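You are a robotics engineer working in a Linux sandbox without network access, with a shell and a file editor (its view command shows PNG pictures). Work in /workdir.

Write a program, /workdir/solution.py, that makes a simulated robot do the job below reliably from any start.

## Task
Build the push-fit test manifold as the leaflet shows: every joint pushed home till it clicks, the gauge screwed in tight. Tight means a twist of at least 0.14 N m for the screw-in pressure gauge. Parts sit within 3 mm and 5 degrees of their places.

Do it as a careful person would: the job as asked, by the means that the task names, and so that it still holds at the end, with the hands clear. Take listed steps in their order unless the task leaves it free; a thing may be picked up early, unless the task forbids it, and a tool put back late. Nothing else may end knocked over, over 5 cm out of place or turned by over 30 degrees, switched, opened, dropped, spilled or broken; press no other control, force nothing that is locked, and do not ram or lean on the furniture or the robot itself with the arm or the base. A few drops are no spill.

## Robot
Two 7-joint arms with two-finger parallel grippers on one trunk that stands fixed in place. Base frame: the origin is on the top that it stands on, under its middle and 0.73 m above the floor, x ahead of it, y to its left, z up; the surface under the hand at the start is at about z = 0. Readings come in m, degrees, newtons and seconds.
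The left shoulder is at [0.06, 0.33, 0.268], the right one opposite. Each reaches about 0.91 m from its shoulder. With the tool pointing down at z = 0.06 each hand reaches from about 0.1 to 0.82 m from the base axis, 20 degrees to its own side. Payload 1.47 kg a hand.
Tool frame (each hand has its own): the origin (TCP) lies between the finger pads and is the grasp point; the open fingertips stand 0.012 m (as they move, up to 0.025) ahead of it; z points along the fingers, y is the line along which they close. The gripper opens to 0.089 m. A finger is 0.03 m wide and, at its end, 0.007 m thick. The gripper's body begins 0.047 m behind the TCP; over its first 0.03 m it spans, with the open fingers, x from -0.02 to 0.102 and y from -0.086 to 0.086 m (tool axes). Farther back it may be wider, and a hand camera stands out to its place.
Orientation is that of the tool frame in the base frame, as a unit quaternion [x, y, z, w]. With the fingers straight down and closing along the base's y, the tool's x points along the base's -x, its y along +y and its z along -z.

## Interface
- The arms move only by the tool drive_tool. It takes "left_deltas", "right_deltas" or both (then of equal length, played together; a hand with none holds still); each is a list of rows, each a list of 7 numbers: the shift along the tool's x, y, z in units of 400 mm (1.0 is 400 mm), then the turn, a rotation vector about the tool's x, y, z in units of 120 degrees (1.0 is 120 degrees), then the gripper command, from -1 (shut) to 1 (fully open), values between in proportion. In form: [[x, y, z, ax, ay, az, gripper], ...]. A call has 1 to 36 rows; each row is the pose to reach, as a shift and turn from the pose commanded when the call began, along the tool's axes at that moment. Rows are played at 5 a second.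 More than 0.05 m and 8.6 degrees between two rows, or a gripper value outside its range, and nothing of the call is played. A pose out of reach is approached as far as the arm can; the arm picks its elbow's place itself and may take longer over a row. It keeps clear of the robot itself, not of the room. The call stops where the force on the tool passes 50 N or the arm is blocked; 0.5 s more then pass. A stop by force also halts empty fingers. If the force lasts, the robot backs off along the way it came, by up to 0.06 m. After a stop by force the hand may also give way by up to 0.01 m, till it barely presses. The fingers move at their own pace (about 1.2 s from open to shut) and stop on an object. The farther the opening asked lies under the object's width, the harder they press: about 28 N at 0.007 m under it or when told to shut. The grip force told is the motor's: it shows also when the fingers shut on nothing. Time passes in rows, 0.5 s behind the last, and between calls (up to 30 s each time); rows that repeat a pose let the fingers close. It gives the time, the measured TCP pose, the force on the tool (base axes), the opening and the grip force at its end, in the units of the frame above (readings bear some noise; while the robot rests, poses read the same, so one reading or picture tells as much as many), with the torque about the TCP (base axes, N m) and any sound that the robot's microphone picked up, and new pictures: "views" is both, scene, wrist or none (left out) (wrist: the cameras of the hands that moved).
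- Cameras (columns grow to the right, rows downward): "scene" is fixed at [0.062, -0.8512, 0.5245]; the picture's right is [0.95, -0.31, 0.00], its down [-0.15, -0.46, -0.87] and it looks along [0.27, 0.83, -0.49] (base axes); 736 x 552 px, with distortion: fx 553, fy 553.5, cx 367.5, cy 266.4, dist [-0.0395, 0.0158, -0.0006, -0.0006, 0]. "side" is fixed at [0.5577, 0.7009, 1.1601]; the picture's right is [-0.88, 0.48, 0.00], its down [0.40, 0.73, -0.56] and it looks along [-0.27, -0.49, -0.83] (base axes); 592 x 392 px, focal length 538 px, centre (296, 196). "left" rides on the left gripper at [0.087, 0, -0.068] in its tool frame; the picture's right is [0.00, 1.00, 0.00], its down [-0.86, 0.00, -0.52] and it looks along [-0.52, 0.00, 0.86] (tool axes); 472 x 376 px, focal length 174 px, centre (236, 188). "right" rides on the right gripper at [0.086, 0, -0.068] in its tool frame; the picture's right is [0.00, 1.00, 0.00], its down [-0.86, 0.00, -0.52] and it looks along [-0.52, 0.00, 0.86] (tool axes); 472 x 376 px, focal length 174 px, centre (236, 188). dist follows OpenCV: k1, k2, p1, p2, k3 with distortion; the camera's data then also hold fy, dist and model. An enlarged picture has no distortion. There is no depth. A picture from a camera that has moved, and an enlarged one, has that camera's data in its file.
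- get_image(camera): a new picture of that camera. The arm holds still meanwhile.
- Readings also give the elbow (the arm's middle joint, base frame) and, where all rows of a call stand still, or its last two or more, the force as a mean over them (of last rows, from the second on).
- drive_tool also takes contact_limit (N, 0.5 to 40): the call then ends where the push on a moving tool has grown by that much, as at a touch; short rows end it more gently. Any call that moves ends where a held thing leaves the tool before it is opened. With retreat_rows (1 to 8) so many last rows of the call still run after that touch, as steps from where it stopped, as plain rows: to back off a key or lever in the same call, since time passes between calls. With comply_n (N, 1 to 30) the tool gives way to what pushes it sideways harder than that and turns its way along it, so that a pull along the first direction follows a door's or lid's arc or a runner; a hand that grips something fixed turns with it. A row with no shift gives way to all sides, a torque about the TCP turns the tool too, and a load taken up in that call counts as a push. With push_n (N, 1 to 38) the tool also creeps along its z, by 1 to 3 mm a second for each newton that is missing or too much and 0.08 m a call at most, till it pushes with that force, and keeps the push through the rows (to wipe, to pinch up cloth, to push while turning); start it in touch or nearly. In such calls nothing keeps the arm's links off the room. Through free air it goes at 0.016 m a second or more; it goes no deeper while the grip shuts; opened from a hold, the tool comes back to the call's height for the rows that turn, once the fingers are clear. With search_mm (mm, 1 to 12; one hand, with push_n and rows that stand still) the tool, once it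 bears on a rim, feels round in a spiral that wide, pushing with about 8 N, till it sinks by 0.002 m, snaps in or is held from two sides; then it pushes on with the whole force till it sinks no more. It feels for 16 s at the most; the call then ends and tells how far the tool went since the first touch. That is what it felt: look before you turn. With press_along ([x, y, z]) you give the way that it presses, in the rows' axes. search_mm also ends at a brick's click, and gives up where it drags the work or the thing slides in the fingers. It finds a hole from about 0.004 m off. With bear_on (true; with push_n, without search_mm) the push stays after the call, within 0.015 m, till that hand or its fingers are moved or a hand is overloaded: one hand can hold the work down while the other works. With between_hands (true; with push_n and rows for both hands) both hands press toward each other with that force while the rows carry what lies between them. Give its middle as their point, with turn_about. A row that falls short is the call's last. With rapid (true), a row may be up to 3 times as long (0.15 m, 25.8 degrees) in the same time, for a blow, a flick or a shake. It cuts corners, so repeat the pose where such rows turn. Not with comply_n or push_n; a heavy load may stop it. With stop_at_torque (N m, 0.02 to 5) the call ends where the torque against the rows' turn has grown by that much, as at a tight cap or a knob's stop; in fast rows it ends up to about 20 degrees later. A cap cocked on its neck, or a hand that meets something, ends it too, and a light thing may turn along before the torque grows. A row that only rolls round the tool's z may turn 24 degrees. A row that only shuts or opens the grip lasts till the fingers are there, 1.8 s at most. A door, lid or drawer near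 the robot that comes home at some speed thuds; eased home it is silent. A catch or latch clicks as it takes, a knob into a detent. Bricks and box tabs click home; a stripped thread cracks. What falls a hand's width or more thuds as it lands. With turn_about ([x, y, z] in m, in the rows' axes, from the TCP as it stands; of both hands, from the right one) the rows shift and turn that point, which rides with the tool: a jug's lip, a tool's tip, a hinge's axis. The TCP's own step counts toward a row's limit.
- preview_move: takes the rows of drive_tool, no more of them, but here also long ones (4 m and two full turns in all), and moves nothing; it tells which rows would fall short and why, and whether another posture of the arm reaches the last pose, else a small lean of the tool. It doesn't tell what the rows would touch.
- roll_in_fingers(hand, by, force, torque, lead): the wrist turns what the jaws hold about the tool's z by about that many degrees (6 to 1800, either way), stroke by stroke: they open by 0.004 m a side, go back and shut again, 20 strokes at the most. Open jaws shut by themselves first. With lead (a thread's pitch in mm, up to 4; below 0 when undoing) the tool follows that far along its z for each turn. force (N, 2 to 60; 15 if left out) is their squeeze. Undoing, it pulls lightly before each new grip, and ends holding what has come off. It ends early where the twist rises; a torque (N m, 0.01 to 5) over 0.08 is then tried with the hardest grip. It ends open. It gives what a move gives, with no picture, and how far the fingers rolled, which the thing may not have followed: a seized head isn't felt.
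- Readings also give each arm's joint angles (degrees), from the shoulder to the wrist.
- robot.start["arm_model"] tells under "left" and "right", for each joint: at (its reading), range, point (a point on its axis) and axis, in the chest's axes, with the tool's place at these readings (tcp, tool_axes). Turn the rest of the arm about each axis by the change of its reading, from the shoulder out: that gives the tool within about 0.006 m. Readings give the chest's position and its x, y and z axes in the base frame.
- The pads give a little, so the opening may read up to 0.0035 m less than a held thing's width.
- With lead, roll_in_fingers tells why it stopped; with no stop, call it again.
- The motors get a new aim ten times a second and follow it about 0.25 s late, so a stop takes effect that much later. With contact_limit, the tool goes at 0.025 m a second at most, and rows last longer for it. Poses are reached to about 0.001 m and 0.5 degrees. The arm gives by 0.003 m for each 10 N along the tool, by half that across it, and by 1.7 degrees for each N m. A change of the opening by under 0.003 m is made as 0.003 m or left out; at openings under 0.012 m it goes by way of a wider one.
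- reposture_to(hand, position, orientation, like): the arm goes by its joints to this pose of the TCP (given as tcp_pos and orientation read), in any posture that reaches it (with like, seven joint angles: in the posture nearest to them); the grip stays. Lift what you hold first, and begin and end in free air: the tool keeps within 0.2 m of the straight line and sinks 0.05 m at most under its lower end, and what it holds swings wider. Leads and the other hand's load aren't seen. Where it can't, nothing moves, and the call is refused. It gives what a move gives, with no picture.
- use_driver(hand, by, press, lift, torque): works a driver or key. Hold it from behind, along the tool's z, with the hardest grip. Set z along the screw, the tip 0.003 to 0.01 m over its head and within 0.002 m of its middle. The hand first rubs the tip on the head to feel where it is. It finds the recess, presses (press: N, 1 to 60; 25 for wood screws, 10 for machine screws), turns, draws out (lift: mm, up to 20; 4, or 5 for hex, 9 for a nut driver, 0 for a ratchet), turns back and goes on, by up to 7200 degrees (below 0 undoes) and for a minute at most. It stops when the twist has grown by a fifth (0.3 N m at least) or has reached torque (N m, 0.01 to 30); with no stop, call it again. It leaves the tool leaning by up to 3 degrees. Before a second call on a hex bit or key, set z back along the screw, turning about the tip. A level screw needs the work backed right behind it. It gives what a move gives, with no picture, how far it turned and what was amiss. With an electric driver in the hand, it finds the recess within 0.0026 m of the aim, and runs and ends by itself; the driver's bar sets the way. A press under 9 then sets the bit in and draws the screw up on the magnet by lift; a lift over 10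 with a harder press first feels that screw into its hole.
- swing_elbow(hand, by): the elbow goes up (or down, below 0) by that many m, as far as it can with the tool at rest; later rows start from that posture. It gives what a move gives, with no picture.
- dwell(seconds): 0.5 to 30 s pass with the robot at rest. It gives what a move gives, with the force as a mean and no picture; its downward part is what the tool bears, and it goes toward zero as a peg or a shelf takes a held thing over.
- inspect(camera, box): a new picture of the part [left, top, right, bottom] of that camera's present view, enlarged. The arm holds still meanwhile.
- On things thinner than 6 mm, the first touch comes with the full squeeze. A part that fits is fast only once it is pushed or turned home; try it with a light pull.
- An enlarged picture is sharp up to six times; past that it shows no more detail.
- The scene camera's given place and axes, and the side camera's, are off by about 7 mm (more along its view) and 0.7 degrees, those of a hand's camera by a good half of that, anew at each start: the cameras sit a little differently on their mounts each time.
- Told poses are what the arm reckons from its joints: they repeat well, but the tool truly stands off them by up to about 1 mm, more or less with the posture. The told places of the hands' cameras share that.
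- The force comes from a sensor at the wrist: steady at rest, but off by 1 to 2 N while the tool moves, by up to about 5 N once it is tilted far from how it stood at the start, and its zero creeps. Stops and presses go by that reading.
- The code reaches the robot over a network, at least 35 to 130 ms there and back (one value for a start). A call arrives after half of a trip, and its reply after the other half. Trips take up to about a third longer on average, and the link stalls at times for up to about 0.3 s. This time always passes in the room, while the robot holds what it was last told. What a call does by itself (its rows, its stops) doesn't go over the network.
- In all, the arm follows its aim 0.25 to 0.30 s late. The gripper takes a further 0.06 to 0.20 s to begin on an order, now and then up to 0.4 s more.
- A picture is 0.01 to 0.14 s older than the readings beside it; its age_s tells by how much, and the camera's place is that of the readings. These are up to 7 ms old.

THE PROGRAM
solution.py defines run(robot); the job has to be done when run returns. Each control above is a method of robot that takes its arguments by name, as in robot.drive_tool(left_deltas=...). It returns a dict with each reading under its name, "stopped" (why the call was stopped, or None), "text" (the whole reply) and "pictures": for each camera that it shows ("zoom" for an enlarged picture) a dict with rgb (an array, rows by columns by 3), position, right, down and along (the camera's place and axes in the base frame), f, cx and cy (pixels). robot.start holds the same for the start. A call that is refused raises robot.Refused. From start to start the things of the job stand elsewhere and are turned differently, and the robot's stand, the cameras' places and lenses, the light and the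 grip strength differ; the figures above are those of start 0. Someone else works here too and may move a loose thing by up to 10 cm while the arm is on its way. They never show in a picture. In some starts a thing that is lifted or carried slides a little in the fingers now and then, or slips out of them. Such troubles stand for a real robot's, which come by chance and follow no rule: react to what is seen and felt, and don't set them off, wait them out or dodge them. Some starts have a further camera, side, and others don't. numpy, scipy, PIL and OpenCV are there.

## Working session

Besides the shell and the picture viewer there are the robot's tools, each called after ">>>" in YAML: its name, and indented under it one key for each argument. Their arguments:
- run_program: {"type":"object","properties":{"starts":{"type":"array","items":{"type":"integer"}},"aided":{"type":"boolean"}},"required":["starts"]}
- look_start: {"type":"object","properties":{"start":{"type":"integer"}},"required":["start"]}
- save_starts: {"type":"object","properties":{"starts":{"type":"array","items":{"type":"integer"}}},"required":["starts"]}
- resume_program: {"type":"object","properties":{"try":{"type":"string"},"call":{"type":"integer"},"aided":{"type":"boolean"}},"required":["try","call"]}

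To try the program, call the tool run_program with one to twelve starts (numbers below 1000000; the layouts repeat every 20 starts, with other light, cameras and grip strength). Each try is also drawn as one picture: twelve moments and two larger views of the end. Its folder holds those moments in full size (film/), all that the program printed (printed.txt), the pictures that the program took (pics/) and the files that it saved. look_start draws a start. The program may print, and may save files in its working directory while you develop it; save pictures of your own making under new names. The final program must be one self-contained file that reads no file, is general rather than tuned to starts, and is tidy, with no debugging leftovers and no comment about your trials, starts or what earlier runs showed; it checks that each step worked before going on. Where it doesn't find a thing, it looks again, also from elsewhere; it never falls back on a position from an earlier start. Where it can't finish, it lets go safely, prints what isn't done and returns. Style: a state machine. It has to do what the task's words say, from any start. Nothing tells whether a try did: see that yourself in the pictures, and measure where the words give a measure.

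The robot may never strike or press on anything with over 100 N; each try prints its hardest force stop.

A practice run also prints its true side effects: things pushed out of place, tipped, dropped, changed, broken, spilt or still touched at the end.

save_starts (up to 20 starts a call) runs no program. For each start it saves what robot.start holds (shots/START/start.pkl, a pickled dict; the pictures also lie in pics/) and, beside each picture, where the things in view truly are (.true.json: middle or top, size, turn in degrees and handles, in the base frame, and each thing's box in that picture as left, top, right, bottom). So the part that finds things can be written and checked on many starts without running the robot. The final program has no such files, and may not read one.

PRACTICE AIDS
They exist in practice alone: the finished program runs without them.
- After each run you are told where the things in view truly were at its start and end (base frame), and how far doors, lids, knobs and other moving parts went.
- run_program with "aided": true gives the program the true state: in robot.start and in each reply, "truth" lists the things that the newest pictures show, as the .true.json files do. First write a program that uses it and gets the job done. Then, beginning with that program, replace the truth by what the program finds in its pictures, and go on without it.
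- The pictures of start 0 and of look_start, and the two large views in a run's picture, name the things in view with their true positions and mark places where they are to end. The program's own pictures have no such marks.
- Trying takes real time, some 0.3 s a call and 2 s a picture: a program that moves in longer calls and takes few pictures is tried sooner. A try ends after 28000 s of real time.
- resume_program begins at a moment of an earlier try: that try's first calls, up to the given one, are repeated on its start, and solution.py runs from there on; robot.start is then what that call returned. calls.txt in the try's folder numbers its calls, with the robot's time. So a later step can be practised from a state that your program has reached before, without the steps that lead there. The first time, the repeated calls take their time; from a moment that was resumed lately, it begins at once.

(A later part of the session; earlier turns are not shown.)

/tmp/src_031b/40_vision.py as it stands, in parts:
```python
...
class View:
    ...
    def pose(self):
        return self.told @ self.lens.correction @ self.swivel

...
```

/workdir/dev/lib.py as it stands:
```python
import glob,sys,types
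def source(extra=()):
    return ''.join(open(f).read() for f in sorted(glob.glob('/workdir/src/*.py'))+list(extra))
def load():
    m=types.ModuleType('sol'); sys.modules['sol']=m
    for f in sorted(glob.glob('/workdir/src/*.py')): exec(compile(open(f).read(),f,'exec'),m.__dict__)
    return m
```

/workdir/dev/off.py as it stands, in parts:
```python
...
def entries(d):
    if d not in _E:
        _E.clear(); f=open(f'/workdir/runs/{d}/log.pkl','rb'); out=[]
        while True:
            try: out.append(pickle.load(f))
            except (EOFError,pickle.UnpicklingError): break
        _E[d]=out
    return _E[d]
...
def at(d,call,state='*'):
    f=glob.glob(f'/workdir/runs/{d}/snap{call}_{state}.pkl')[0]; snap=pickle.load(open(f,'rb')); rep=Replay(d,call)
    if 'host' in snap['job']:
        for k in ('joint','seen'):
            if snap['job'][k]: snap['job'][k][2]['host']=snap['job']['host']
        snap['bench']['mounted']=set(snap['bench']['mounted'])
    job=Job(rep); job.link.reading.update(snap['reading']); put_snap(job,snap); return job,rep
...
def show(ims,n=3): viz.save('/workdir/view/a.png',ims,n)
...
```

>>> run_program:
  starts: [154,164,161,165,168,170,171,175]

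```text
start 154: the program ran to its end; ended at 1717 s after 999 calls; force stops 0; side effects: none; picture: runs/032_start154/film.png
truly, at the start (base frame, m): red-taped copper pipe middle [0.345, 0.335, 0.07], turned -90.0 degrees; blue-taped copper pipe middle [0.345, 0.275, 0.043], turned -90.0 degrees; green-taped copper pipe middle [0.265, 0.335, 0.055], turned -90.0 degrees; push-fit gauge fitting middle [0.403, -0.19, 0.013], turned 74.0 degrees; screw-in pressure gauge middle [0.255, -0.412, 0.027], turned -128.0 degrees; push-fit relief valve middle [0.322, -0.514, 0.012], turned 57.0 degrees; push-fit shut-off valve middle [0.357, -0.131, 0.011], turned -107.0 degrees; yellow-taped copper pipe middle [0.185, 0.353, 0.008], turned -98.0 degrees; push-fit stop end middle [0.324, 0.061, 0.016], turned -121.0 degrees; leaflet middle [0.556, -0.05, 0.133], turned -85.0 degrees
truly, at the end (base frame, m): red-taped copper pipe middle [0.265, 0.0, 0.117], turned -93.0 degrees; blue-taped copper pipe middle [0.265, 0.095, 0.09], turned -35.0 degrees; green-taped copper pipe middle [0.265, -0.095, 0.102], turned -26.0 degrees; push-fit gauge fitting middle [0.265, 0.0, 0.183], turned -104.0 degrees; screw-in pressure gauge middle [0.643, 0.31, 0.022], turned 1.0 degrees; push-fit relief valve middle [0.322, -0.514, 0.012], turned 57.0 degrees; push-fit shut-off valve middle [0.357, -0.131, 0.011], turned -107.0 degrees; yellow-taped copper pipe middle [0.185, 0.353, 0.008], turned -98.0 degrees; push-fit stop end middle [0.324, 0.061, 0.016], turned -121.0 degrees
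approach: no way to take the yellow pipe
approach: no way to take the yellow pipe
approach: no way to take the yellow pipe
approach: no way to take the yellow pipe
approach: no way to take the yellow pipe
grip: the gauge has moved
approach: the gauge is no longer where it was
search: the gauge was not found
search: the gauge was not found
Not done: gauge, relief valve, shut-off valve, yellow pipe, stop end
clock 1716.5 cpu 417

start 164: the program ran to its end; ended at 883 s after 459 calls; force stops 0; side effects: none; picture: runs/032_start164/film.png
truly, at the start (base frame, m): red-taped copper pipe middle [0.295, 0.335, 0.07], turned -90.0 degrees; blue-taped copper pipe middle [0.295, 0.275, 0.043], turned -90.0 degrees; green-taped copper pipe middle [0.215, 0.335, 0.055], turned -90.0 degrees; push-fit gauge fitting middle [0.201, -0.415, 0.018], turned 69.0 degrees; screw-in pressure gauge middle [0.38, -0.278, 0.022], turned -77.0 degrees; push-fit relief valve middle [0.4, -0.385, 0.012], turned -72.0 degrees; push-fit shut-off valve middle [0.3, 0.111, 0.011], turned 35.0 degrees; yellow-taped copper pipe middle [0.445, 0.281, 0.008], turned -149.0 degrees; push-fit stop end middle [0.124, -0.07, 0.016], turned 111.0 degrees; leaflet middle [0.518, 0.003, 0.133], turned -90.0 degrees
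truly, at the end (base frame, m): red-taped copper pipe middle [0.215, 0.0, 0.117], turned -30.0 degrees; blue-taped copper pipe middle [0.215, 0.095, 0.09], turned -36.0 degrees; green-taped copper pipe middle [0.215, -0.095, 0.102], turned -9.0 degrees; push-fit gauge fitting middle [0.215, 0.0, 0.183], turned 0.0 degrees; screw-in pressure gauge middle [0.215, 0.0, 0.214], turned 6.0 degrees; push-fit relief valve middle [0.215, -0.095, 0.167], turned -67.0 degrees; push-fit shut-off valve middle [0.21, 0.095, 0.144], turned -88.0 degrees; yellow-taped copper pipe middle [0.215, 0.094, 0.191], turned -6.0 degrees; push-fit stop end middle [0.215, 0.094, 0.216], turned -58.0 degrees
The manifold is built.
clock 882.8 cpu 192

start 161: the program ran to its end; ended at 937 s after 481 calls; force stops 0; side effects: none; picture: runs/032_start161/film.png
truly, at the start (base frame, m): red-taped copper pipe middle [0.395, 0.335, 0.07], turned -90.0 degrees; blue-taped copper pipe middle [0.395, 0.275, 0.043], turned -90.0 degrees; green-taped copper pipe middle [0.315, 0.335, 0.055], turned -90.0 degrees; push-fit gauge fitting middle [0.387, -0.06, 0.013], turned 164.0 degrees; screw-in pressure gauge middle [0.375, 0.019, 0.022], turned -140.0 degrees; push-fit relief valve middle [0.222, -0.113, 0.012], turned -163.0 degrees; push-fit shut-off valve middle [0.239, -0.395, 0.011], turned -160.0 degrees; yellow-taped copper pipe middle [0.428, 0.401, 0.008], turned 100.0 degrees; push-fit stop end middle [0.439, -0.145, 0.016], turned -35.0 degrees; leaflet middle [0.624, 0.0, 0.133], turned -90.0 degrees
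truly, at the end (base frame, m): red-taped copper pipe middle [0.315, 0.0, 0.117], turned -179.0 degrees; blue-taped copper pipe middle [0.315, 0.095, 0.09], turned -81.0 degrees; green-taped copper pipe middle [0.315, -0.095, 0.102], turned -46.0 degrees; push-fit gauge fitting middle [0.315, 0.0, 0.183], turned -44.0 degrees; screw-in pressure gauge middle [0.315, 0.0, 0.214], turned -143.0 degrees; push-fit relief valve middle [0.315, -0.095, 0.166], turned 37.0 degrees; push-fit shut-off valve middle [0.31, 0.095, 0.144], turned -89.0 degrees; yellow-taped copper pipe middle [0.316, 0.095, 0.191], turned 48.0 degrees; push-fit stop end middle [0.316, 0.094, 0.216], turned 31.0 degrees
The manifold is built.
clock 936.8 cpu 204

start 165: the program ran to its end; ended at 938 s after 500 calls; force stops 0; side effects: none; picture: runs/032_start165/film.png
truly, at the start (base frame, m): red-taped copper pipe middle [0.395, 0.335, 0.07], turned -90.0 degrees; blue-taped copper pipe middle [0.395, 0.275, 0.043], turned -90.0 degrees; green-taped copper pipe middle [0.315, 0.335, 0.055], turned -90.0 degrees; push-fit gauge fitting middle [0.228, -0.463, 0.013], turned -123.0 degrees; screw-in pressure gauge middle [0.516, -0.377, 0.022], turned -139.0 degrees; push-fit relief valve middle [0.476, -0.07, 0.012], turned -16.0 degrees; push-fit shut-off valve middle [0.197, -0.111, 0.011], turned -143.0 degrees; yellow-taped copper pipe middle [0.24, 0.135, 0.008], turned -144.0 degrees; push-fit stop end middle [0.404, 0.034, 0.016], turned -173.0 degrees; leaflet middle [0.628, -0.031, 0.133], turned -90.0 degrees
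truly, at the end (base frame, m): red-taped copper pipe middle [0.315, 0.0, 0.117], turned 88.0 degrees; blue-taped copper pipe middle [0.315, 0.095, 0.09], turned -28.0 degrees; green-taped copper pipe middle [0.315, -0.095, 0.102], turned -38.0 degrees; push-fit gauge fitting middle [0.315, 0.0, 0.183], turned -30.0 degrees; screw-in pressure gauge middle [0.315, 0.0, 0.214], turned -27.0 degrees; push-fit relief valve middle [0.315, -0.095, 0.166], turned -23.0 degrees; push-fit shut-off valve middle [0.31, 0.095, 0.144], turned -88.0 degrees; yellow-taped copper pipe middle [0.315, 0.095, 0.191], turned -163.0 degrees; push-fit stop end middle [0.315, 0.095, 0.216], turned 176.0 degrees
carry: the left arm was stopped on its way: stopped (left hand): the held thing left the tool; the commanded pose is now the measured one
grip: the lift was stopped
The manifold is built.
clock 938.3 cpu 205

start 168: the program ran to its end; ended at 1389 s after 706 calls; force stops 0; side effects: none; picture: runs/032_start168/film.png
truly, at the start (base frame, m): red-taped copper pipe middle [0.345, 0.385, 0.07], turned -90.0 degrees; blue-taped copper pipe middle [0.345, 0.325, 0.043], turned -90.0 degrees; green-taped copper pipe middle [0.265, 0.385, 0.055], turned -90.0 degrees; push-fit gauge fitting middle [0.156, -0.04, 0.013], turned 113.0 degrees; screw-in pressure gauge middle [0.3, -0.264, 0.027], turned -30.0 degrees; push-fit relief valve middle [0.185, -0.248, 0.012], turned -18.0 degrees; push-fit shut-off valve middle [0.171, 0.049, 0.011], turned 140.0 degrees; yellow-taped copper pipe middle [0.384, 0.149, 0.008], turned -177.0 degrees; push-fit stop end middle [0.438, -0.185, 0.016], turned -174.0 degrees; leaflet middle [0.573, 0.047, 0.133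], turned -88.0 degrees
truly, at the end (base frame, m): red-taped copper pipe middle [0.265, 0.05, 0.117], turned -30.0 degrees; blue-taped copper pipe middle [0.265, 0.145, 0.09], turned -56.0 degrees; green-taped copper pipe middle [0.265, -0.045, 0.102], turned -36.0 degrees; push-fit gauge fitting middle [0.265, 0.05, 0.183], turned -75.0 degrees; screw-in pressure gauge middle [0.265, 0.05, 0.214], turned 47.0 degrees; push-fit relief valve middle [0.265, -0.045, 0.166], turned 68.0 degrees; push-fit shut-off valve middle [0.26, 0.145, 0.144], turned -91.0 degrees; yellow-taped copper pipe middle [0.265, 0.145, 0.191], turned 66.0 degrees; push-fit stop end middle [0.264, 0.145, 0.216], turned -83.0 degrees
grip: the lift was stopped
approach: the gauge fitting is no longer where it was
carry: no way to get a hand there
grip: the lift was stopped
The manifold is built.
clock 1389.2 cpu 306

start 170: the program ran to its end; ended at 916 s after 485 calls; force stops 0; side effects: none; picture: runs/032_start170/film.png
truly, at the start (base frame, m): red-taped copper pipe middle [0.395, 0.435, 0.07], turned -90.0 degrees; blue-taped copper pipe middle [0.395, 0.375, 0.043], turned -90.0 degrees; green-taped copper pipe middle [0.315, 0.435, 0.055], turned -90.0 degrees; push-fit gauge fitting middle [0.486, -0.173, 0.013], turned 118.0 degrees; screw-in pressure gauge middle [0.216, -0.097, 0.022], turned 29.0 degrees; push-fit relief valve middle [0.569, -0.244, 0.012], turned -109.0 degrees; push-fit shut-off valve middle [0.363, -0.359, 0.014], turned -30.0 degrees; yellow-taped copper pipe middle [0.214, 0.415, 0.008], turned 153.0 degrees; push-fit stop end middle [0.342, -0.229, 0.021], turned -101.0 degrees; leaflet middle [0.565, 0.209, 0.133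], turned -79.0 degrees
truly, at the end (base frame, m): red-taped copper pipe middle [0.315, 0.1, 0.117], turned -120.0 degrees; blue-taped copper pipe middle [0.315, 0.195, 0.09], turned -165.0 degrees; green-taped copper pipe middle [0.315, 0.005, 0.102], turned -91.0 degrees; push-fit gauge fitting middle [0.315, 0.1, 0.183], turned -14.0 degrees; screw-in pressure gauge middle [0.315, 0.1, 0.214], turned 67.0 degrees; push-fit relief valve middle [0.315, 0.005, 0.166], turned -53.0 degrees; push-fit shut-off valve middle [0.31, 0.194, 0.144], turned -88.0 degrees; yellow-taped copper pipe middle [0.316, 0.194, 0.191], turned 105.0 degrees; push-fit stop end middle [0.316, 0.194, 0.216], turned 6.0 degrees
set_down: the yellow pipe slipped out
The manifold is built.
clock 916.4 cpu 242

start 171: the program ran to its end; ended at 1009 s after 523 calls; force stops 0; side effects: none; picture: runs/032_start171/film.png
truly, at the start (base frame, m): red-taped copper pipe middle [0.295, 0.335, 0.07], turned -90.0 degrees; blue-taped copper pipe middle [0.295, 0.275, 0.043], turned -90.0 degrees; green-taped copper pipe middle [0.215, 0.335, 0.055], turned -90.0 degrees; push-fit gauge fitting middle [0.266, -0.334, 0.018], turned 36.0 degrees; screw-in pressure gauge middle [0.293, -0.145, 0.022], turned 46.0 degrees; push-fit relief valve middle [0.035, -0.164, 0.012], turned -167.0 degrees; push-fit shut-off valve middle [0.331, 0.154, 0.011], turned 73.0 degrees; yellow-taped copper pipe middle [0.3, 0.418, 0.008], turned 141.0 degrees; push-fit stop end middle [0.134, -0.067, 0.016], turned 14.0 degrees; leaflet middle [0.465, 0.074, 0.133], turned -91.0 degrees
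truly, at the end (base frame, m): red-taped copper pipe middle [0.215, 0.0, 0.117], turned -29.0 degrees; blue-taped copper pipe middle [0.215, 0.095, 0.09], turned -99.0 degrees; green-taped copper pipe middle [0.215, -0.095, 0.102], turned -16.0 degrees; push-fit gauge fitting middle [0.215, 0.0, 0.183], turned 30.0 degrees; screw-in pressure gauge middle [0.215, 0.0, 0.214], turned 83.0 degrees; push-fit relief valve middle [0.215, -0.095, 0.166], turned -54.0 degrees; push-fit shut-off valve middle [0.21, 0.095, 0.144], turned -91.0 degrees; yellow-taped copper pipe middle [0.215, 0.095, 0.191], turned -14.0 degrees; push-fit stop end middle [0.215, 0.095, 0.216], turned -124.0 degrees
The manifold is built.
clock 1009.1 cpu 242

start 175: the program ran to its end; ended at 1279 s after 630 calls; force stops 0; side effects: none; picture: runs/032_start175/film.png
truly, at the start (base frame, m): red-taped copper pipe middle [0.395, 0.435, 0.07], turned -90.0 degrees; blue-taped copper pipe middle [0.395, 0.375, 0.043], turned -90.0 degrees; green-taped copper pipe middle [0.315, 0.435, 0.055], turned -90.0 degrees; push-fit gauge fitting middle [0.18, -0.236, 0.013], turned 171.0 degrees; screw-in pressure gauge middle [0.501, -0.239, 0.022], turned 14.0 degrees; push-fit relief valve middle [0.296, -0.24, 0.018], turned -92.0 degrees; push-fit shut-off valve middle [0.488, -0.313, 0.011], turned 123.0 degrees; yellow-taped copper pipe middle [0.428, 0.193, 0.008], turned -58.0 degrees; push-fit stop end middle [0.177, -0.298, 0.016], turned -110.0 degrees; leaflet middle [0.604, 0.022, 0.133], turned -92.0 degrees
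truly, at the end (base frame, m): red-taped copper pipe middle [0.315, 0.1, 0.117], turned 151.0 degrees; blue-taped copper pipe middle [0.315, 0.195, 0.09], turned -150.0 degrees; green-taped copper pipe middle [0.315, 0.005, 0.102], turned -94.0 degrees; push-fit gauge fitting middle [0.315, 0.1, 0.183], turned 30.0 degrees; screw-in pressure gauge middle [0.315, 0.1, 0.214], turned 62.0 degrees; push-fit relief valve middle [0.315, 0.005, 0.166], turned 22.0 degrees; push-fit shut-off valve middle [0.31, 0.195, 0.144], turned -90.0 degrees; yellow-taped copper pipe middle [0.316, 0.194, 0.191], turned 76.0 degrees; push-fit stop end middle [0.316, 0.194, 0.216], turned -140.0 degrees
grip: the fingers met something on their way down to the relief valve
approach: the relief valve could not be approached
approach: the relief valve could not be approached
approach: the relief valve could not be approached
The manifold is built.
clock 1279.0 cpu 312
```

```bash
cd /workdir; grep -l "leant\|hardest press" runs/032*/log.txt; grep -n "^==\|!!\|pin_down\|REFUSED" runs/032_start154/log.txt | cut -c1-200 | head -120
```

```text
1:== survey None call 0
6:== calibrate None call 14
23:== search None call 36
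28:   pin_down green pipe [263. 346.  50.] True [264.5 336.1  54.6] [-0. -0.  1.]
31:   pin_down red pipe [345. 337.  70.] True [344.8 336.4  69.8] [-0. -0.  1.]
32:== next_step None call 49
33:== search gauge call 49
34:== approach gauge call 49
45:== grip gauge call 54 pitch 15 [ 5.  0. 35.] cost 3.66 left
57:== set_down gauge call 62
58:reposture_to REFUSED it found no way there; nothing moved
76:== next_step gauge call 74
77:== search yellow pipe call 74
78:== approach yellow pipe call 74
79:!! setback no way to take the yellow pipe
80:== recover yellow pipe call 74
82:== search yellow pipe call 75
93:   pin_down yellow pipe [186. 353.   8.] True [184.9 353.8   7.6] [-1.    0.03 -0.  ]
94:== approach yellow pipe call 88
95:!! setback no way to take the yellow pipe
96:== recover yellow pipe call 88
99:== search yellow pipe call 90
110:   pin_down yellow pipe [186. 353.   8.] True [184.9 353.8   7.6] [-1.    0.03 -0.  ]
111:== approach yellow pipe call 103
112:!! setback no way to take the yellow pipe
113:== recover yellow pipe call 103
116:== search yellow pipe call 105
128:   pin_down yellow pipe [186. 353.   8.] True [184.9 353.8   7.6] [-1.    0.03 -0.  ]
129:== approach yellow pipe call 119
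130:!! setback no way to take the yellow pipe
131:== recover yellow pipe call 119
134:== search yellow pipe call 121
145:   pin_down yellow pipe [186. 353.   8.] True [185.  353.9   7.6] [-1.    0.03 -0.  ]
146:== approach yellow pipe call 134
147:!! setback no way to take the yellow pipe
148:== give_up yellow pipe call 134
151:== next_step yellow pipe call 136
152:== search red pipe call 136
163:   pin_down yellow pipe [186. 353.   8.] True [185.  353.8   7.6] [-1.    0.03 -0.  ]
164:== approach red pipe call 149
171:== grip red pipe call 154 pitch -15 [-6.  0. 99.] cost 1.28 left
183:== carry red pipe call 162
191:== align red pipe call 168
206:== seat red pipe call 173
211:== push red pipe call 175
224:== release red pipe call 181
227:== check red pipe call 183
228:== next_step red pipe call 183
229:== search blue pipe call 183
230:== approach blue pipe call 183
243:== grip blue pipe call 193 pitch 0 [-0.  0. 51.] cost 0.14 right
255:== carry blue pipe call 201
262:== align blue pipe call 206
285:== seat blue pipe call 214
290:== push blue pipe call 216
303:== release blue pipe call 222
306:== check blue pipe call 224
307:== next_step blue pipe call 224
308:== search green pipe call 224
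309:== approach green pipe call 224
317:== grip green pipe call 230 pitch -15 [-6.  0. 68.] cost 1.00 right
329:== carry green pipe call 238
337:== align green pipe call 244
352:== seat green pipe call 249
357:== push green pipe call 251
368:== release green pipe call 256
371:== check green pipe call 258
372:== next_step green pipe call 258
373:== search gauge fitting call 258
374:== approach gauge fitting call 258
405:== grip gauge fitting call 273 pitch -45 [-13.   0.  17.] cost 0.21 left
417:== carry gauge fitting call 281
425:== align gauge fitting call 287
440:== seat gauge fitting call 292
445:== push gauge fitting call 294
460:== release gauge fitting call 301
463:== check gauge fitting call 303
464:== next_step gauge fitting call 303
465:== search gauge call 303
466:== approach gauge call 303
480:== grip gauge call 311 pitch 0 [-0.  0. 36.] cost 0.50 left
485:!! setback the gauge has moved
486:== recover gauge call 313
489:== search gauge call 315
490:== approach gauge call 315
499:!! setback the gauge is no longer where it was
500:== recover gauge call 318
502:== search gauge call 319
510:   pin_down gauge [528. 144.  25.] False
525:   pin_down gauge [600. 672.  25.] False
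570:   pin_down gauge [ 558. -239.   25.] False
626:   pin_down gauge [ 194. -665.   25.] False
640:   pin_down gauge [528. 144.  25.] False
646:   pin_down gauge [642.  60.  25.] False
660:   pin_down gauge [-128.  253.   25.] False
672:   pin_down gauge [ 99. 670.  25.] False
708:   pin_down gauge [ 540. -243.   25.] False
722:   pin_down gauge [-113. -317.   25.] False
762:   pin_down gauge [-122. -472.   25.] False
765:!! setback the gauge was not found
766:== recover gauge call 651
769:== search gauge call 653
780:   pin_down gauge [528. 145.  25.] False
794:   pin_down gauge [598. 672.  25.] False
890:   pin_down gauge [ 192. -665.   25.] False
904:   pin_down gauge [529. 145.  25.] False
910:   pin_down gauge [645.  58.  25.] False
925:   pin_down gauge [-126.  252.   25.] False
936:   pin_down gauge [ 96. 671.  25.] False
969:   pin_down gauge [-138.  295.   25.] False
979:   pin_down gauge [ 540. -242.   25.] False
993:   pin_down gauge [-111. -315.   25.] False
1037:   pin_down gauge [-121. -470.   25.] False
1040:!! setback the gauge was not found
1041:== give_up gauge call 994
1044:== finish gauge call 996
```

View /workdir/runs/032_start154/film.png

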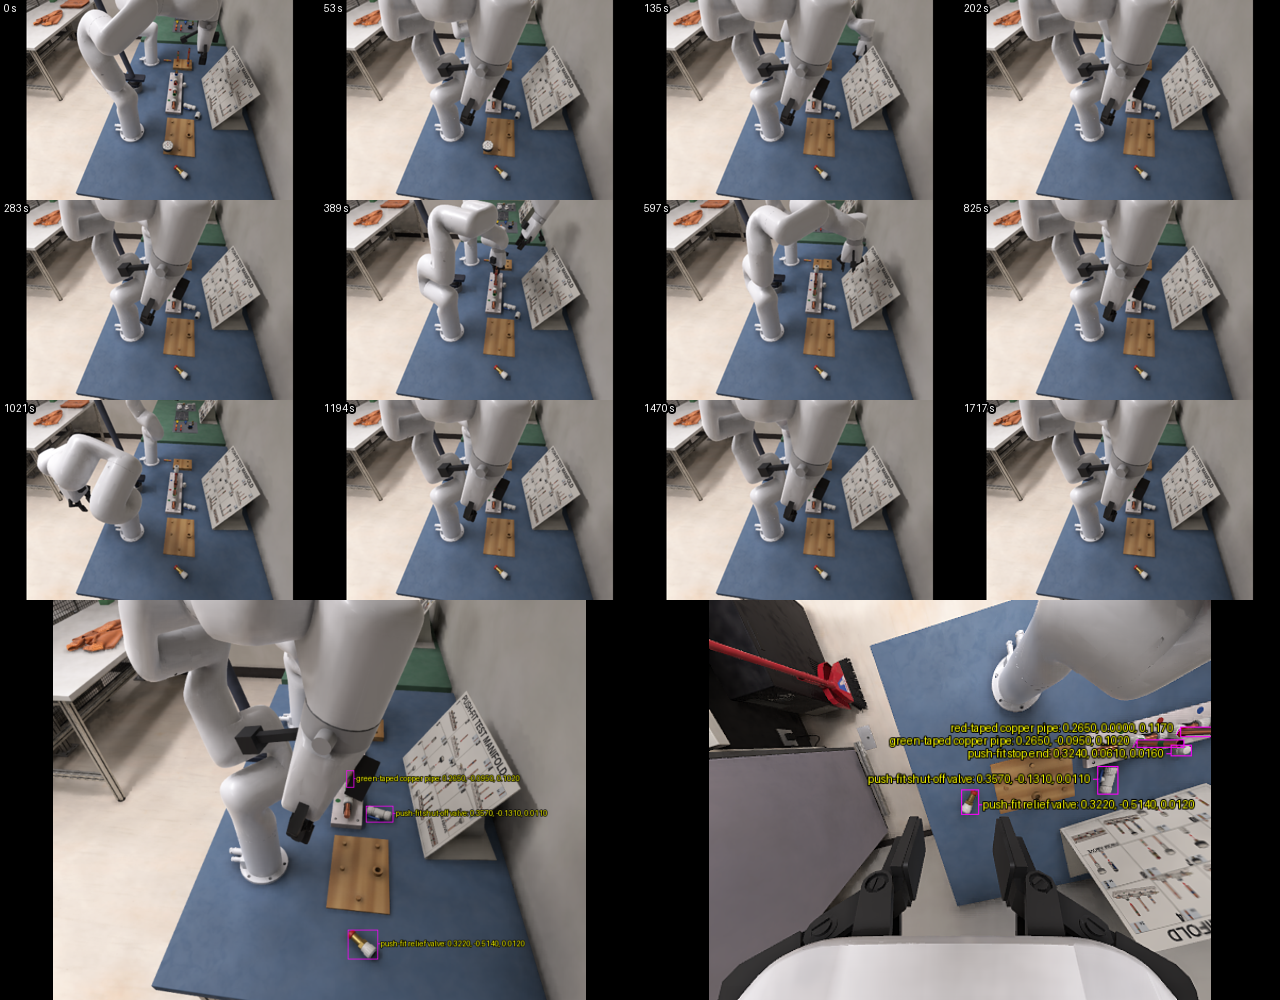

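```bash
cd /workdir; sed -n '57,76p;466,530p' runs/032_start154/log.txt | sed 's/  */ /g; s/\[ /[/g; s/ \]/]/g' | cut -c1-200; ls runs/032_start154/pics | sed -n '1,400p' | tr '\n' ' ' | cut -c1-1500; cat dev/fm.py; cat dev/off.py
```

```text
== set_down gauge call 62
reposture_to REFUSED it found no way there; nothing moved
64 repos l 0 t 129.9 [424.7 245.8 245.2] F [-0.2 0.1 -0.5] T [0. -0.04 0.01] w 0.0492 27.2 [6 -32 1 149 16 48 -69] 
65 repos l 0 t 131.8 [581.4 304. 132.5] F [-0.3 -0.1 -0.3] T [0.02 -0.06 0.02] w 0.0492 26.8 [0 17 -3 112 21 54 -109] 
66 drive l 1 t 132.5 [581.4 304.1 132.9] F [-0.1 -0.2 -0.4] T [0.03 -0.02 0.] w 0.0492 27.3 
 in_tool [-2.7 0.1 36.2] [0.245 0. -0.97]
 fit 6 gauge support 0.56 moved [-0.1 -1.4 -0.4] [-1.9 0.1 0.] at [580.9 296.6 97.4] lean 1.9
68 drive l 5 t 134.8 [580.5 285.7 70.] F [-0.3 -0.3 -0.3] T [0.05 -0.03 0.02] w 0.0492 27.2 
69 drive l 8 {'contact_limit': 6} t 136.9 [580.5 285.4 41.] F [-0.3 0. -0.2] T [0.01 -0.05 0.02] w 0.0492 27.2 
70 drive l 11 {'contact_limit': 3} t 138.6 [580.8 285.6 38.5] F [-0.7 -0.1 1.1] T [0.02 -0.03 0.01] w 0.0492 27.4 stopped in row 6 (left hand): the force on the tool changed by as much as was asked; t
71 drive l 1 t 140.2 [580.8 285.6 38.4] F [0. -0.2 0.6] T [0.04 0. 0.] w 0.0659 0.1 
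72 drive l 5 t 141.8 [580.1 286.5 70.4] F [-0.1 0. 0.1] T [0. -0.01 0.01] w 0.0659 0.0 
73 drive l 4 t 143.1 [580.3 304.4 132.8] F [-0.2 0. 0.6] T [0.02 -0.03 0.01] w 0.0659 0.0 
 fit 7 gauge support 0.68 moved [-0.1 -0.1 0.9] [0.4 -0. -2.7] at [580.2 279. 1.1] lean 1.5
 resemblance 0.66 set_down
 fit 8 gauge support 0.71 moved [-0.1 0. 0.9] [0.2 -0. -0.] at [580.4 280.1 0.9] lean 0.2
 resemblance 0.70 set_down
 fit 9 gauge support 0.30 moved [1.9 -0.4 0.2] [-0.1 0. 0.6] at [579.3 283. 43.3] lean 179.9
 resemblance -1.61 set_down
== next_step gauge call 74
== approach gauge call 303
304 repos r 0 t 526.4 [219.8 -519.8 430.1] F [0.2 1.2 -1.3] T [-0.15 0.08 0.03] w 0.0467 0.0 [-44 -30 1 109 -7 112 150] 
305 drive r 1 t 527.1 [219.8 -519.9 430.1] F [0.1 1.1 -1.] T [-0.14 0.07 0.04] w 0.0467 0.1 
306 repos l 0 t 528.5 [302.4 -72.3 253.] F [-0.4 0.1 0.] T [-0.03 -0.07 -0.03] w 0.0388 0.0 [71 23 0 85 -23 102 -18] 
307 repos l 0 t 531.1 [393. 231.3 165.1] F [-0.4 -0.2 0.1] T [0. -0.08 -0.03] w 0.0388 0.0 [19 2 16 128 -28 80 74] 
308 repos l 0 t 532.6 [573.1 314.8 286.3] F [-0.5 -0.4 0.4] T [0.05 -0.1 0.02] w 0.0388 0.1 [1 0 -1 110 6 61 58] 
309 repos l 0 t 533.7 [580.3 279.3 137.9] F [-0.5 -0.1 0.5] T [-0.01 -0.1 0.01] w 0.0388 0.1 [4 16 2 112 -1 52 51] 
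310 drive l 1 t 535.1 [580.2 280. 137.2] F [-0.3 -0.3 0.3] T [0.03 -0.06 0.01] w 0.0699 0.1 
 fit 53 gauge support 0.69 moved [0.1 -0.2 0.7] [-0.3 0.3 4.3] at [580.6 279.5 0.7] lean 0.3
 resemblance 0.52 approach
 fit 54 gauge support 0.69 moved [0.2 0.8 0.7] [-0.2 0.3 -0.] at [580.6 279.4 0.7] lean 0.4
 resemblance 0.52 approach
 fit 55 gauge support 0.17 moved [-1. -2.5 0.] [-0. -0. 0.9] at [580.6 281.4 43.2] lean 179.7
 resemblance -1.44 approach
== grip gauge call 311 pitch 0 [-0. 0. 36.] cost 0.50 left
312 drive l 5 t 537.4 [580.6 280.1 71.7] F [-0.5 -0.3 0.5] T [0.02 -0.1 0.] w 0.0699 0.0 
 fit 56 gauge support 0.15 moved [-0.1 -0.2 0.7] [-0.2 0.2 2.9] at [580.4 279.4 0.7] lean 0.6
 fit 56 gauge support 0.70 moved [-0.1 -0.2 0.7] [-0.2 0.2 2.9] at [580.4 279.4 0.7] lean 0.6
 resemblance -0.85 grip
!! setback the gauge has moved
== recover gauge call 313
314 drive r 1 t 538.7 [220. -519.6 430.] F [0. 1.1 -0.7] T [-0.15 0.05 0.04] w 0.0467 0.0 
315 drive l 4 t 540.0 [580.7 279.1 136.7] F [-0.5 -0.3 0.2] T [0.02 -0.09 0.] w 0.0699 0.0 
== search gauge call 315
== approach gauge call 315
316 repos l 0 t 541.6 [580.9 279.2 137.2] F [-0.4 -0.1 0.2] T [0.01 -0.07 0.01] w 0.0699 0.0 [6 16 0 112 0 52 66] 
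317 drive l 1 t 542.3 [580.9 279.2 137.2] F [-0.3 -0.1 0.4] T [0. -0.06 0.01] w 0.0699 0.1 
 fit 57 gauge support 0.10 moved [-0.2 0.5 -0.] [-0. 0. 0.] at [570.6 277. 0.] lean 0.3
 resemblance -0.87 approach
 fit 58 gauge support 0.10 moved [0.2 -0.1 0.] [-0. 0. 0.] at [560.6 275.4 0.] lean 0.0
 resemblance -0.87 approach
 fit 59 gauge support 0.08 moved [0.1 0.1 0.] [-0. -0. 0.] at [566.2 275.8 43.2] lean 179.7
 resemblance -0.95 approach
!! setback the gauge is no longer where it was
== recover gauge call 318
319 drive l 1 t 544.1 [580.9 279.2 137.2] F [-0.4 -0.3 0.4] T [0.02 -0.08 0.01] w 0.0699 0.0 
== search gauge call 319
320 repos l 0 t 546.2 [569.8 288.4 217.] F [-0.4 -0.2 0.1] T [0.01 -0.07 0.] w 0.0699 0.1 [8 8 -4 109 1 62 94] 
321 drive l 1 t 547.0 [569.9 288.3 216.8] F [-0.5 -0.3 0.3] T [0.02 -0.09 0.] w 0.0699 0.0 
323 repos l 0 t 549.8 [445.2 369.9 216.7] F [-0.3 -0.4 0.5] T [0.04 -0.06 0.] w 0.0699 0.0 [-5 -15 -1 134 0 60 54] 
324 drive l 1 t 550.6 [445.3 369.8 216.6] F [-0.4 -0.2 0.4] T [0.01 -0.07 0.01] w 0.0699 0.1 
327 repos l 0 t 554.2 [440.1 76. 382.3] F [-0.3 -0.1 0.3] T [0. -0.05 0.02] w 0.0699 0.0 [39 -26 1 128 -21 50 103] 
328 repos l 0 t 556.5 [430. 66.5 120.7] F [-0.5 -0.2 0.2] T [0. -0.08 0.] w 0.0699 0.0 [49 9 4 131 -56 57 130] 
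329 drive l 1 t 557.2 [430. 66.6 120.6] F [-0.3 -0.2 0.3] T [0. -0.05 0.01] w 0.0699 0.1 
 pin_down gauge [528. 144. 25.] False
331 repos l 0 t 564.0 [417.1 298.8 481.] F [-0.2 0.1 0.5] T [-0.04 -0.02 0.] w 0.0699 0.1 [43 -34 -2 124 -58 92 140] 
332 repos l 0 t 566.5 [219.8 520.5 430.4] F [-0.8 -0.6 0.6] T [0.07 -0.14 -0.01] w 0.0699 0.0 [-44 -30 0 109 -7 112 150] 
333 drive l 1 t 567.2 [220.1 520.4 430.5] F [-0.6 -0.3 0.4] T [0.02 -0.11 0.01] w 0.0699 0.1 
334 repos r 0 t 569.0 [454.9 -194.2 593.1] F [-0.2 0.8 -0.4] T [-0.07 -0.07 -0.05] w 0.0467 0.2 [6 -18 7 83 9 88 148] 
335 repos r 0 t 570.9 [440. 148.8 216.] F [-0.3 1. -1.4] T [-0.14 -0.04 0.] w 0.0467 0.1 [51 29 0 80 0 71 142] 
336 drive r 1 t 571.6 [440.2 148.7 216.7] F [-0.2 0.8 -0.8] T [-0.12 -0.03 -0.01] w 0.0467 0.0 
338 repos r 0 t 573.9 [440.9 148.7 324.7] F [0.3 0.7 -0.8] T [-0.11 0.04 -0.01] w 0.0464 0.0 [51 30 0 60 0 90 142] 
339 repos r 0 t 575.4 [558.7 -470.8 504.6] F [-0.1 0.3 -0.5] T [-0.1 -0.01 -0.02] w 0.0467 0.1 [26 -1 -25 84 -39 86 126] 
340 repos r 0 t 577.4 [219.5 -519.5 430.1] F [0.1 1. -0.8] T [-0.12 0.06 0.02] w 0.0467 0.1 [-43 -30 0 109 -7 112 150] 
341 drive r 1 t 578.2 [220.2 -519.6 430.5] F [0. 1. -0.8] T [-0.13 0.05 0.02] w 0.0467 0.1 
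342 repos l 0 t 580.0 [429.4 549.7 217.2] F [-0.3 -0.3 0.5] T [0.03 -0.07 0.02] w 0.0699 0.1 [-32 -7 1 126 0 61 150] 
343 drive l 1 t 580.8 [429. 550. 217.4] F [-0.5 -0.4 0.7] T [0.06 -0.08 0.01] w 0.0699 0.0 
346 repos l 0 t 584.0 [589.7 532.7 97.1] F [-0.3 -0.2 0.3] T [-0.04 -0.05 -0.02] w 0.0699 0.1 [-5 28 0 112 -70 57 131] 
347 drive l 1 t 584.7 [589.6 532.7 97.1] F [-0.4 -0.1 0.2] T [-0.03 -0.06 -0.03] w 0.0699 0.1 
 pin_down gauge [600. 672. 25.] False
349 repos l 0 t 592.7 [300. 551.7 448.] F [-0.5 -0.2 0.3] T [-0.01 -0.08 0.] w 0.0699 0.0 [-37 -25 3 106 -11 99 142] 
350 repos l 0 t 593.7 [220.3 520.2 430.2] F [-0.4 -0.5 0.7] T [0.05 -0.09 0.] w 0.0699 0.0 [-42 -30 0 109 -7 112 150] 
351 drive l 1 t 594.5 [220.3 520.1 430.2] F [-0.5 -0.4 0.7] T [0.04 -0.11 0.] w 0.0699 0.0 
352 repos r 0 t 596.9 [439.1 -10.8 215.7] F [-0.6 0.6 -1.] T [-0.08 -0.07 -0.03] w 0.0464 0.0 [39 6 2 112 0 62 130] 
353 drive r 1 t 597.6 [439.9 -11. 216.5] F [-0.3 1.2 -0.5] T [-0.18 -0.04 -0.02] w 0.0467 0.1 
000_left.json 000_left.png 000_right.json 000_right.png 000_scene.json 000_scene.png 000_side.json 000_side.png 006_right.json 006_right.png 007_zoom.json 007_zoom.png 008_zoom.json 008_zoom.png 009_zoom.json 009_zoom.png 010_zoom.json 010_zoom.png 011_left.json 011_left.png 012_zoom.json 012_zoom.png 013_zoom.json 013_zoom.png 014_zoom.json 014_zoom.png 015_zoom.json 015_zoom.png 021_zoom.json 021_zoom.png 025_zoom.json 025_zoom.png 028_zoom.json 028_zoom.png 035_zoom.json 035_zoom.png 038_zoom.json 038_zoom.png 042_zoom.json 042_zoom.png 046_zoom.json 046_zoom.png 047_zoom.json 047_zoom.png 048_zoom.json 048_zoom.png 049_zoom.json 049_zoom.png 050_zoom.json 050_zoom.png 054_zoom.json 054_zoom.png 058_zoom.json 058_zoom.png 065_zoom.json 065_zoom.png 067_zoom.json 067_zoom.png 074_zoom.json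 074_zoom.png 080_zoom.json 080_zoom.png 089_zoom.json 089_zoom.png 097_zoom.json 097_zoom.png 098_zoom.json 098_zoom.png 1004_zoom.json 1004_zoom.png 1012_zoom.json 1012_zoom.png 1018_zoom.json 1018_zoom.png 1023_zoom.json 1023_zoom.png 1027_zoom.json 1027_zoom.png 1033_zoom.json 1033_zoom.png 1036_zoom.json 1036_zoom.png 1039_zoom.json 1039_zoom.png 1043_zoom.json 1043_zoom.png 1046_zoom.json 1046_zoom.png 1047_zoom.json 1047_zoom.png 1050_zoom.json 1050_zoom.png 1053_zoom.json 1053_zoom.png 105_zoom.json 105_zoom.png 115_zoom.json 115_zoom.png 116_zoom.json 116_zoom.png 123_zoom.json 123_zoom.png 133_zoom.json 133_zoom.png 134_zoom.json 134_zoom.png 141_zoom.json 141_zoom.png 150_zoom.j
import sys,glob,cv2,numpy as np; sys.path.insert(0,'/workdir/dev'); import viz
fs=[]
for a in sys.argv[2:]:
    d,r=a.split(':'); al=sorted(glob.glob(f'/workdir/runs/{d}/fit*.jpg'))
    for x in r.split(','):
        if x[0]=='-': fs+=al[int(x):]
        else:
            lo,hi=(x.split('-')+[x])[:2]; fs+=[f for f in al if int(lo)<=int(f[-8:-5])<=int(hi)]
viz.save('/workdir/view/a.png',[cv2.imread(f)[:,:,::-1] for f in fs],int(sys.argv[1]))
import sys,pickle,glob,re,time; sys.path.insert(0,'/workdir/dev')
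import lib,viz
S=lib.load(); S.pickle=pickle; S.SNAP=None; exec(compile(open('/workdir/dev/x_run.py').read(),'x_run','exec'),S.__dict__)
globals().update({k:v for k,v in S.__dict__.items() if k[:2]!='__'})
np.set_printoptions(precision=4,suppress=True,linewidth=200)
_E={}
def entries(d):
    if d not in _E:
        _E.clear(); f=open(f'/workdir/runs/{d}/log.pkl','rb'); out=[]
        while True:
            try: out.append(pickle.load(f))
            except (EOFError,pickle.UnpicklingError): break
        _E[d]=out
    return _E[d]
class Done(BaseException): pass
def side_of(kw): return kw.get('hand') or kw.get('camera') or ('left' if 'left_deltas' in kw else 'right')
class Replay:
    class Refused(Exception): pass
    def __init__(s,d,k): s.E=entries(d); s.start=dict(s.E[0][2]); s.k=k
    def __getattr__(s,name):
        def call(**kw):
            for j in range(s.k+1,min(len(s.E),s.k+4)):
                n,k,r=s.E[j]
                if n==name and side_of(k)==side_of(kw):
                    s.k=j
                    if isinstance(r,str): raise s.Refused(r)
                    return r
            raise Done()
        return call
def snaps(d,state='*'):
    return sorted((int(re.search(r'snap(\d+)_',f)[1]),f) for f in glob.glob(f'/workdir/runs/{d}/snap*_{state}.pkl'))
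_job={}
def at(d,call,state='*'):
    f=glob.glob(f'/workdir/runs/{d}/snap{call}_{state}.pkl')[0]; snap=pickle.load(open(f,'rb')); rep=Replay(d,call)
    if 'host' in snap['job']:
        for k in ('joint','seen'):
            if snap['job'][k]: snap['job'][k][2]['host']=snap['job']['host']
        snap['bench']['mounted']=set(snap['bench']['mounted'])
    job=Job(rep); job.link.reading.update(snap['reading']); put_snap(job,snap); return job,rep
def goto(job,rep,k):
    """readings as after logged call k"""
    rep.k=k
    for j in range(k,0,-1):
        if not isinstance(rep.E[j][2],str) and 'left_tcp_pos' in rep.E[j][2]: job.link.reading.update(rep.E[j][2]); break
    for h in job.hands: h.aim=h.pose; h.update()
def show(ims,n=3): viz.save('/workdir/view/a.png',ims,n)
def ov(view,bodies,others=(),text=None,scale=1): return viz.overlay(S,view,bodies,others,scale,text)
```

```bash
cd /workdir/dev; cat > t57.py <<'E'
from off import *
d='032_start154'; E=entries(d)
ims=[]
for k in (313,318,322,325,326):
    n,kw,r=E[k]; print(k,n,kw)
    ims.append(r['pictures']['zoom']['rgb'])
show(ims,3)
job,rep=at(d,319,'search'); print(job.bench.extent, job.bench.fixtures['leaflet'].pose[:3,3])
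E
python t57.py
```

```text
313 inspect {'camera': 'left', 'box': [189, 164, 287, 243]}
318 inspect {'camera': 'left', 'box': [179, 122, 294, 214]}
322 inspect {'camera': 'left', 'box': [130, 64, 342, 233]}
325 inspect {'camera': 'left', 'box': [131, 65, 343, 234]}
326 inspect {'camera': 'left', 'box': [292, 193, 371, 255]}
[[-0.1142 -0.6524]
 [ 0.6931  0.6549]] [ 0.4635 -0.0583  0.    ]
```

View /workdir/view/a.png

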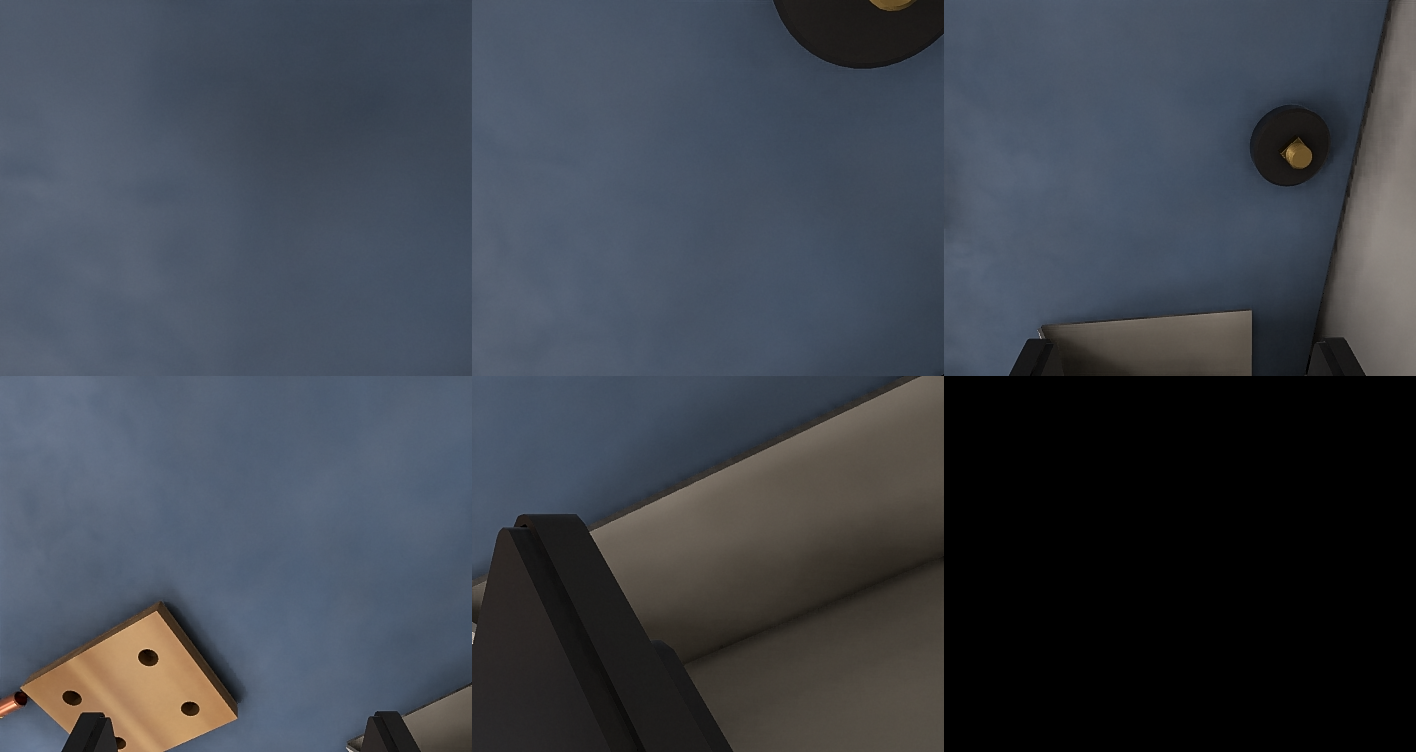

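```bash
cd /workdir; for d in 165 168 170 175; do echo "### $d"; grep -n "^== \(grip\|set_down\|recover\|twist\|press\|take_out\)\|!!\|pin_down\|REFUSED" runs/032_start$d/log.txt | cut -c1-150; done
```

```text
### 165
34:   pin_down green pipe [314. 344.  50.] True [314.9 335.   54.5] [ 0. -0.  1.]
50:== grip yellow pipe call 57 pitch 90 [19.  0.  6.] cost 3.22 right
62:== set_down yellow pipe call 65
90:== grip red pipe call 82 pitch 0 [ -0.   0. 100.] cost 1.07 left
104:!! setback the left arm was stopped on its way: stopped (left hand): the held thing left the tool; the commanded pose is now the measured one
105:== recover red pipe call 91
119:   pin_down red pipe [485. 227.   8.] True [487.9 225.    7.6] [ 0.61 -0.79 -0.  ]
128:== grip red pipe call 111 pitch -75 [-22.   0.  52.] cost 1.00 left
137:!! setback the lift was stopped
138:== recover red pipe call 117
147:   pin_down red pipe [486. 226.   8.] True [487.7 224.8   7.7] [ 0.6 -0.8 -0. ]
156:== grip red pipe call 131 pitch -75 [-22.   0.  52.] cost 1.07 left
227:== grip blue pipe call 170 pitch 0 [-0.  0. 51.] cost 0.15 right
295:== grip green pipe call 206 pitch -15 [-6.  0. 68.] cost 1.02 right
364:== grip gauge fitting call 240 pitch -75 [-19.   0.  15.] cost 2.03 right
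435:== grip gauge call 275 pitch 0 [-0.  0. 36.] cost 0.58 right
501:== grip relief valve call 310 pitch -45 [-13.   0.  13.] cost 0.74 right
579:== grip shut-off valve call 352 pitch -45 [-20.   0.  17.] cost 1.94 right
644:== twist shut-off valve call 388
675:== grip yellow pipe call 408 pitch -45 [-23.   0.  49.] cost 1.36 right
750:== grip stop end call 446 pitch 0 [-0.  0. 26.] cost 0.81 left
817:== twist shut-off valve call 481
### 168
35:   pin_down green pipe [263. 395.  50.] True [264.3 385.9  54.4] [ 0. -0.  1.]
38:   pin_down blue pipe [345. 327.  42.] True [344.7 326.3  41.8] [ 0.   -0.01  1.  ]
54:== grip shut-off valve call 63 pitch 75 [16.  0. 14.] cost 3.25 right
64:!! setback the lift was stopped
65:== recover shut-off valve call 70
73:   pin_down shut-off valve [171.   8.  13.] True [170.4   8.8  13.1] [0.53 0.85 0.  ]
81:== grip shut-off valve call 82 pitch 75 [19.  0. 37.] cost 3.25 right
93:== set_down shut-off valve call 90
118:== grip red pipe call 106 pitch 15 [ 6.  0. 99.] cost 1.28 right
184:== grip blue pipe call 140 pitch 15 [ 6.  0. 55.] cost 0.90 right
252:== grip green pipe call 175 pitch 15 [ 6.  0. 68.] cost 0.99 right
323:!! setback the gauge fitting is no longer where it was
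324:== recover gauge fitting call 210
335:   pin_down gauge fitting [142. -60.  13.] True [141.6 -60.2  13.2] [-0.68  0.74 -0.01]
344:== grip gauge fitting call 226 pitch -90 [-13.   0.  10.] cost 1.15 left
357:!! setback no way to get a hand there
358:== recover gauge fitting call 234
362:== set_down gauge fitting call 236
387:== grip gauge fitting call 252 pitch -90 [-10.   0.  10.] cost 0.59 left
397:!! setback the lift was stopped
398:== recover gauge fitting call 259
406:   pin_down gauge fitting [573. 633.  13.] True [572.5 633.4  13.2] [-0.87  0.49 -0.01]
415:== grip gauge fitting call 273 pitch -75 [-16.   0.  14.] cost 1.10 left
496:== grip gauge call 313 pitch 0 [-0.  0. 36.] cost 0.43 left
569:== grip relief valve call 350 pitch -45 [-17.   0.  17.] cost 0.80 left
635:reposture_to REFUSED it found no way there; nothing moved
643:== grip shut-off valve call 391 pitch -45 [-17.   0.  17.] cost 1.47 right
706:== twist shut-off valve call 426
726:== twist shut-off valve call 443
757:== grip yellow pipe call 463 pitch -90 [-19.   0.  42.] cost 1.58 left
825:== grip stop end call 497 pitch 0 [-0.  0. 26.] cost 0.71 left
891:== twist shut-off valve call 531
912:== twist shut-off valve call 549
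933:== twist shut-off valve call 567
953:== twist shut-off valve call 584
973:== twist shut-off valve call 601
993:== twist shut-off valve call 618
1013:== twist shut-off valve call 635
1033:== twist shut-off valve call 652
1053:== twist shut-off valve call 669
1073:== twist shut-off valve call 686
### 170
61:== grip shut-off valve call 50 pitch -105 [-16.   0.   6.] cost 2.74 left
73:== set_down shut-off valve call 58
74:reposture_to REFUSED it found no way there; nothing moved
116:== grip yellow pipe call 80 pitch 60 [23.  0.  9.] cost 4.22 left
128:== set_down yellow pipe call 88
135:!! setback the yellow pipe slipped out
136:== recover yellow pipe call 93
147:   pin_down yellow pipe [218. 554.   8.] True [218.3 554.2   7.8] [1.   0.03 0.01]
156:== grip yellow pipe call 110 pitch 60 [23.  0.  9.] cost 3.46 left
168:== set_down yellow pipe call 118
190:== grip red pipe call 131 pitch 0 [ -0.   0. 100.] cost 1.05 left
258:== grip blue pipe call 167 pitch -15 [-6.  0. 55.] cost 0.97 left
326:== grip green pipe call 204 pitch -15 [-6.  0. 68.] cost 1.15 left
397:== grip gauge fitting call 239 pitch -45 [-17.   0.  17.] cost 0.64 right
472:== grip gauge call 276 pitch 0 [-0.  0. 36.] cost 0.59 left
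538:== grip relief valve call 311 pitch -45 [-13.   0.  17.] cost 0.74 left
619:== grip shut-off valve call 352 pitch -45 [-17.   0.  17.] cost 1.47 left
680:== twist shut-off valve call 386
712:== grip yellow pipe call 409 pitch -45 [-23.   0.  49.] cost 1.11 left
780:== grip stop end call 442 pitch 0 [-0.  0. 28.] cost 0.64 left
### 175
37:== grip gauge fitting call 41 pitch -120 [-14.   0.   2.] cost 3.18 left
49:== set_down gauge fitting call 49
83:== grip shut-off valve call 68 pitch 75 [16.  0. 14.] cost 3.30 right
95:== set_down shut-off valve call 76
123:== grip red pipe call 93 pitch 0 [ -0.   0. 100.] cost 1.09 left
194:== grip blue pipe call 131 pitch -15 [-6.  0. 55.] cost 0.59 left
264:== grip green pipe call 169 pitch -15 [-6.  0. 68.] cost 0.81 left
336:== grip gauge fitting call 205 pitch -45 [-13.   0.  15.] cost 0.60 left
415:== grip gauge call 243 pitch 0 [-0.  0. 36.] cost 0.17 right
480:== grip relief valve call 277 pitch -45 [-20.   0.  67.] cost 2.57 right
487:!! setback the fingers met something on their way down to the relief valve
488:== recover relief valve call 281
584:!! setback the relief valve could not be approached
585:== recover relief valve call 334
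677:!! setback the relief valve could not be approached
678:== recover relief valve call 383
770:!! setback the relief valve could not be approached
771:== recover relief valve call 432
786:== grip relief valve call 439 pitch -105 [-19.   0.  -5.] cost 3.50 left
798:== set_down relief valve call 447
833:== grip relief valve call 464 pitch -45 [-17.   0.  17.] cost 0.27 left
901:== grip shut-off valve call 497 pitch -45 [-17.   0.  17.] cost 1.48 right
966:== twist shut-off valve call 533
1000:== grip yellow pipe call 556 pitch -90 [-19.   0.  42.] cost 1.51 left
1071:== grip stop end call 593 pitch -30 [-10.   0.  30.] cost 1.41 left
```

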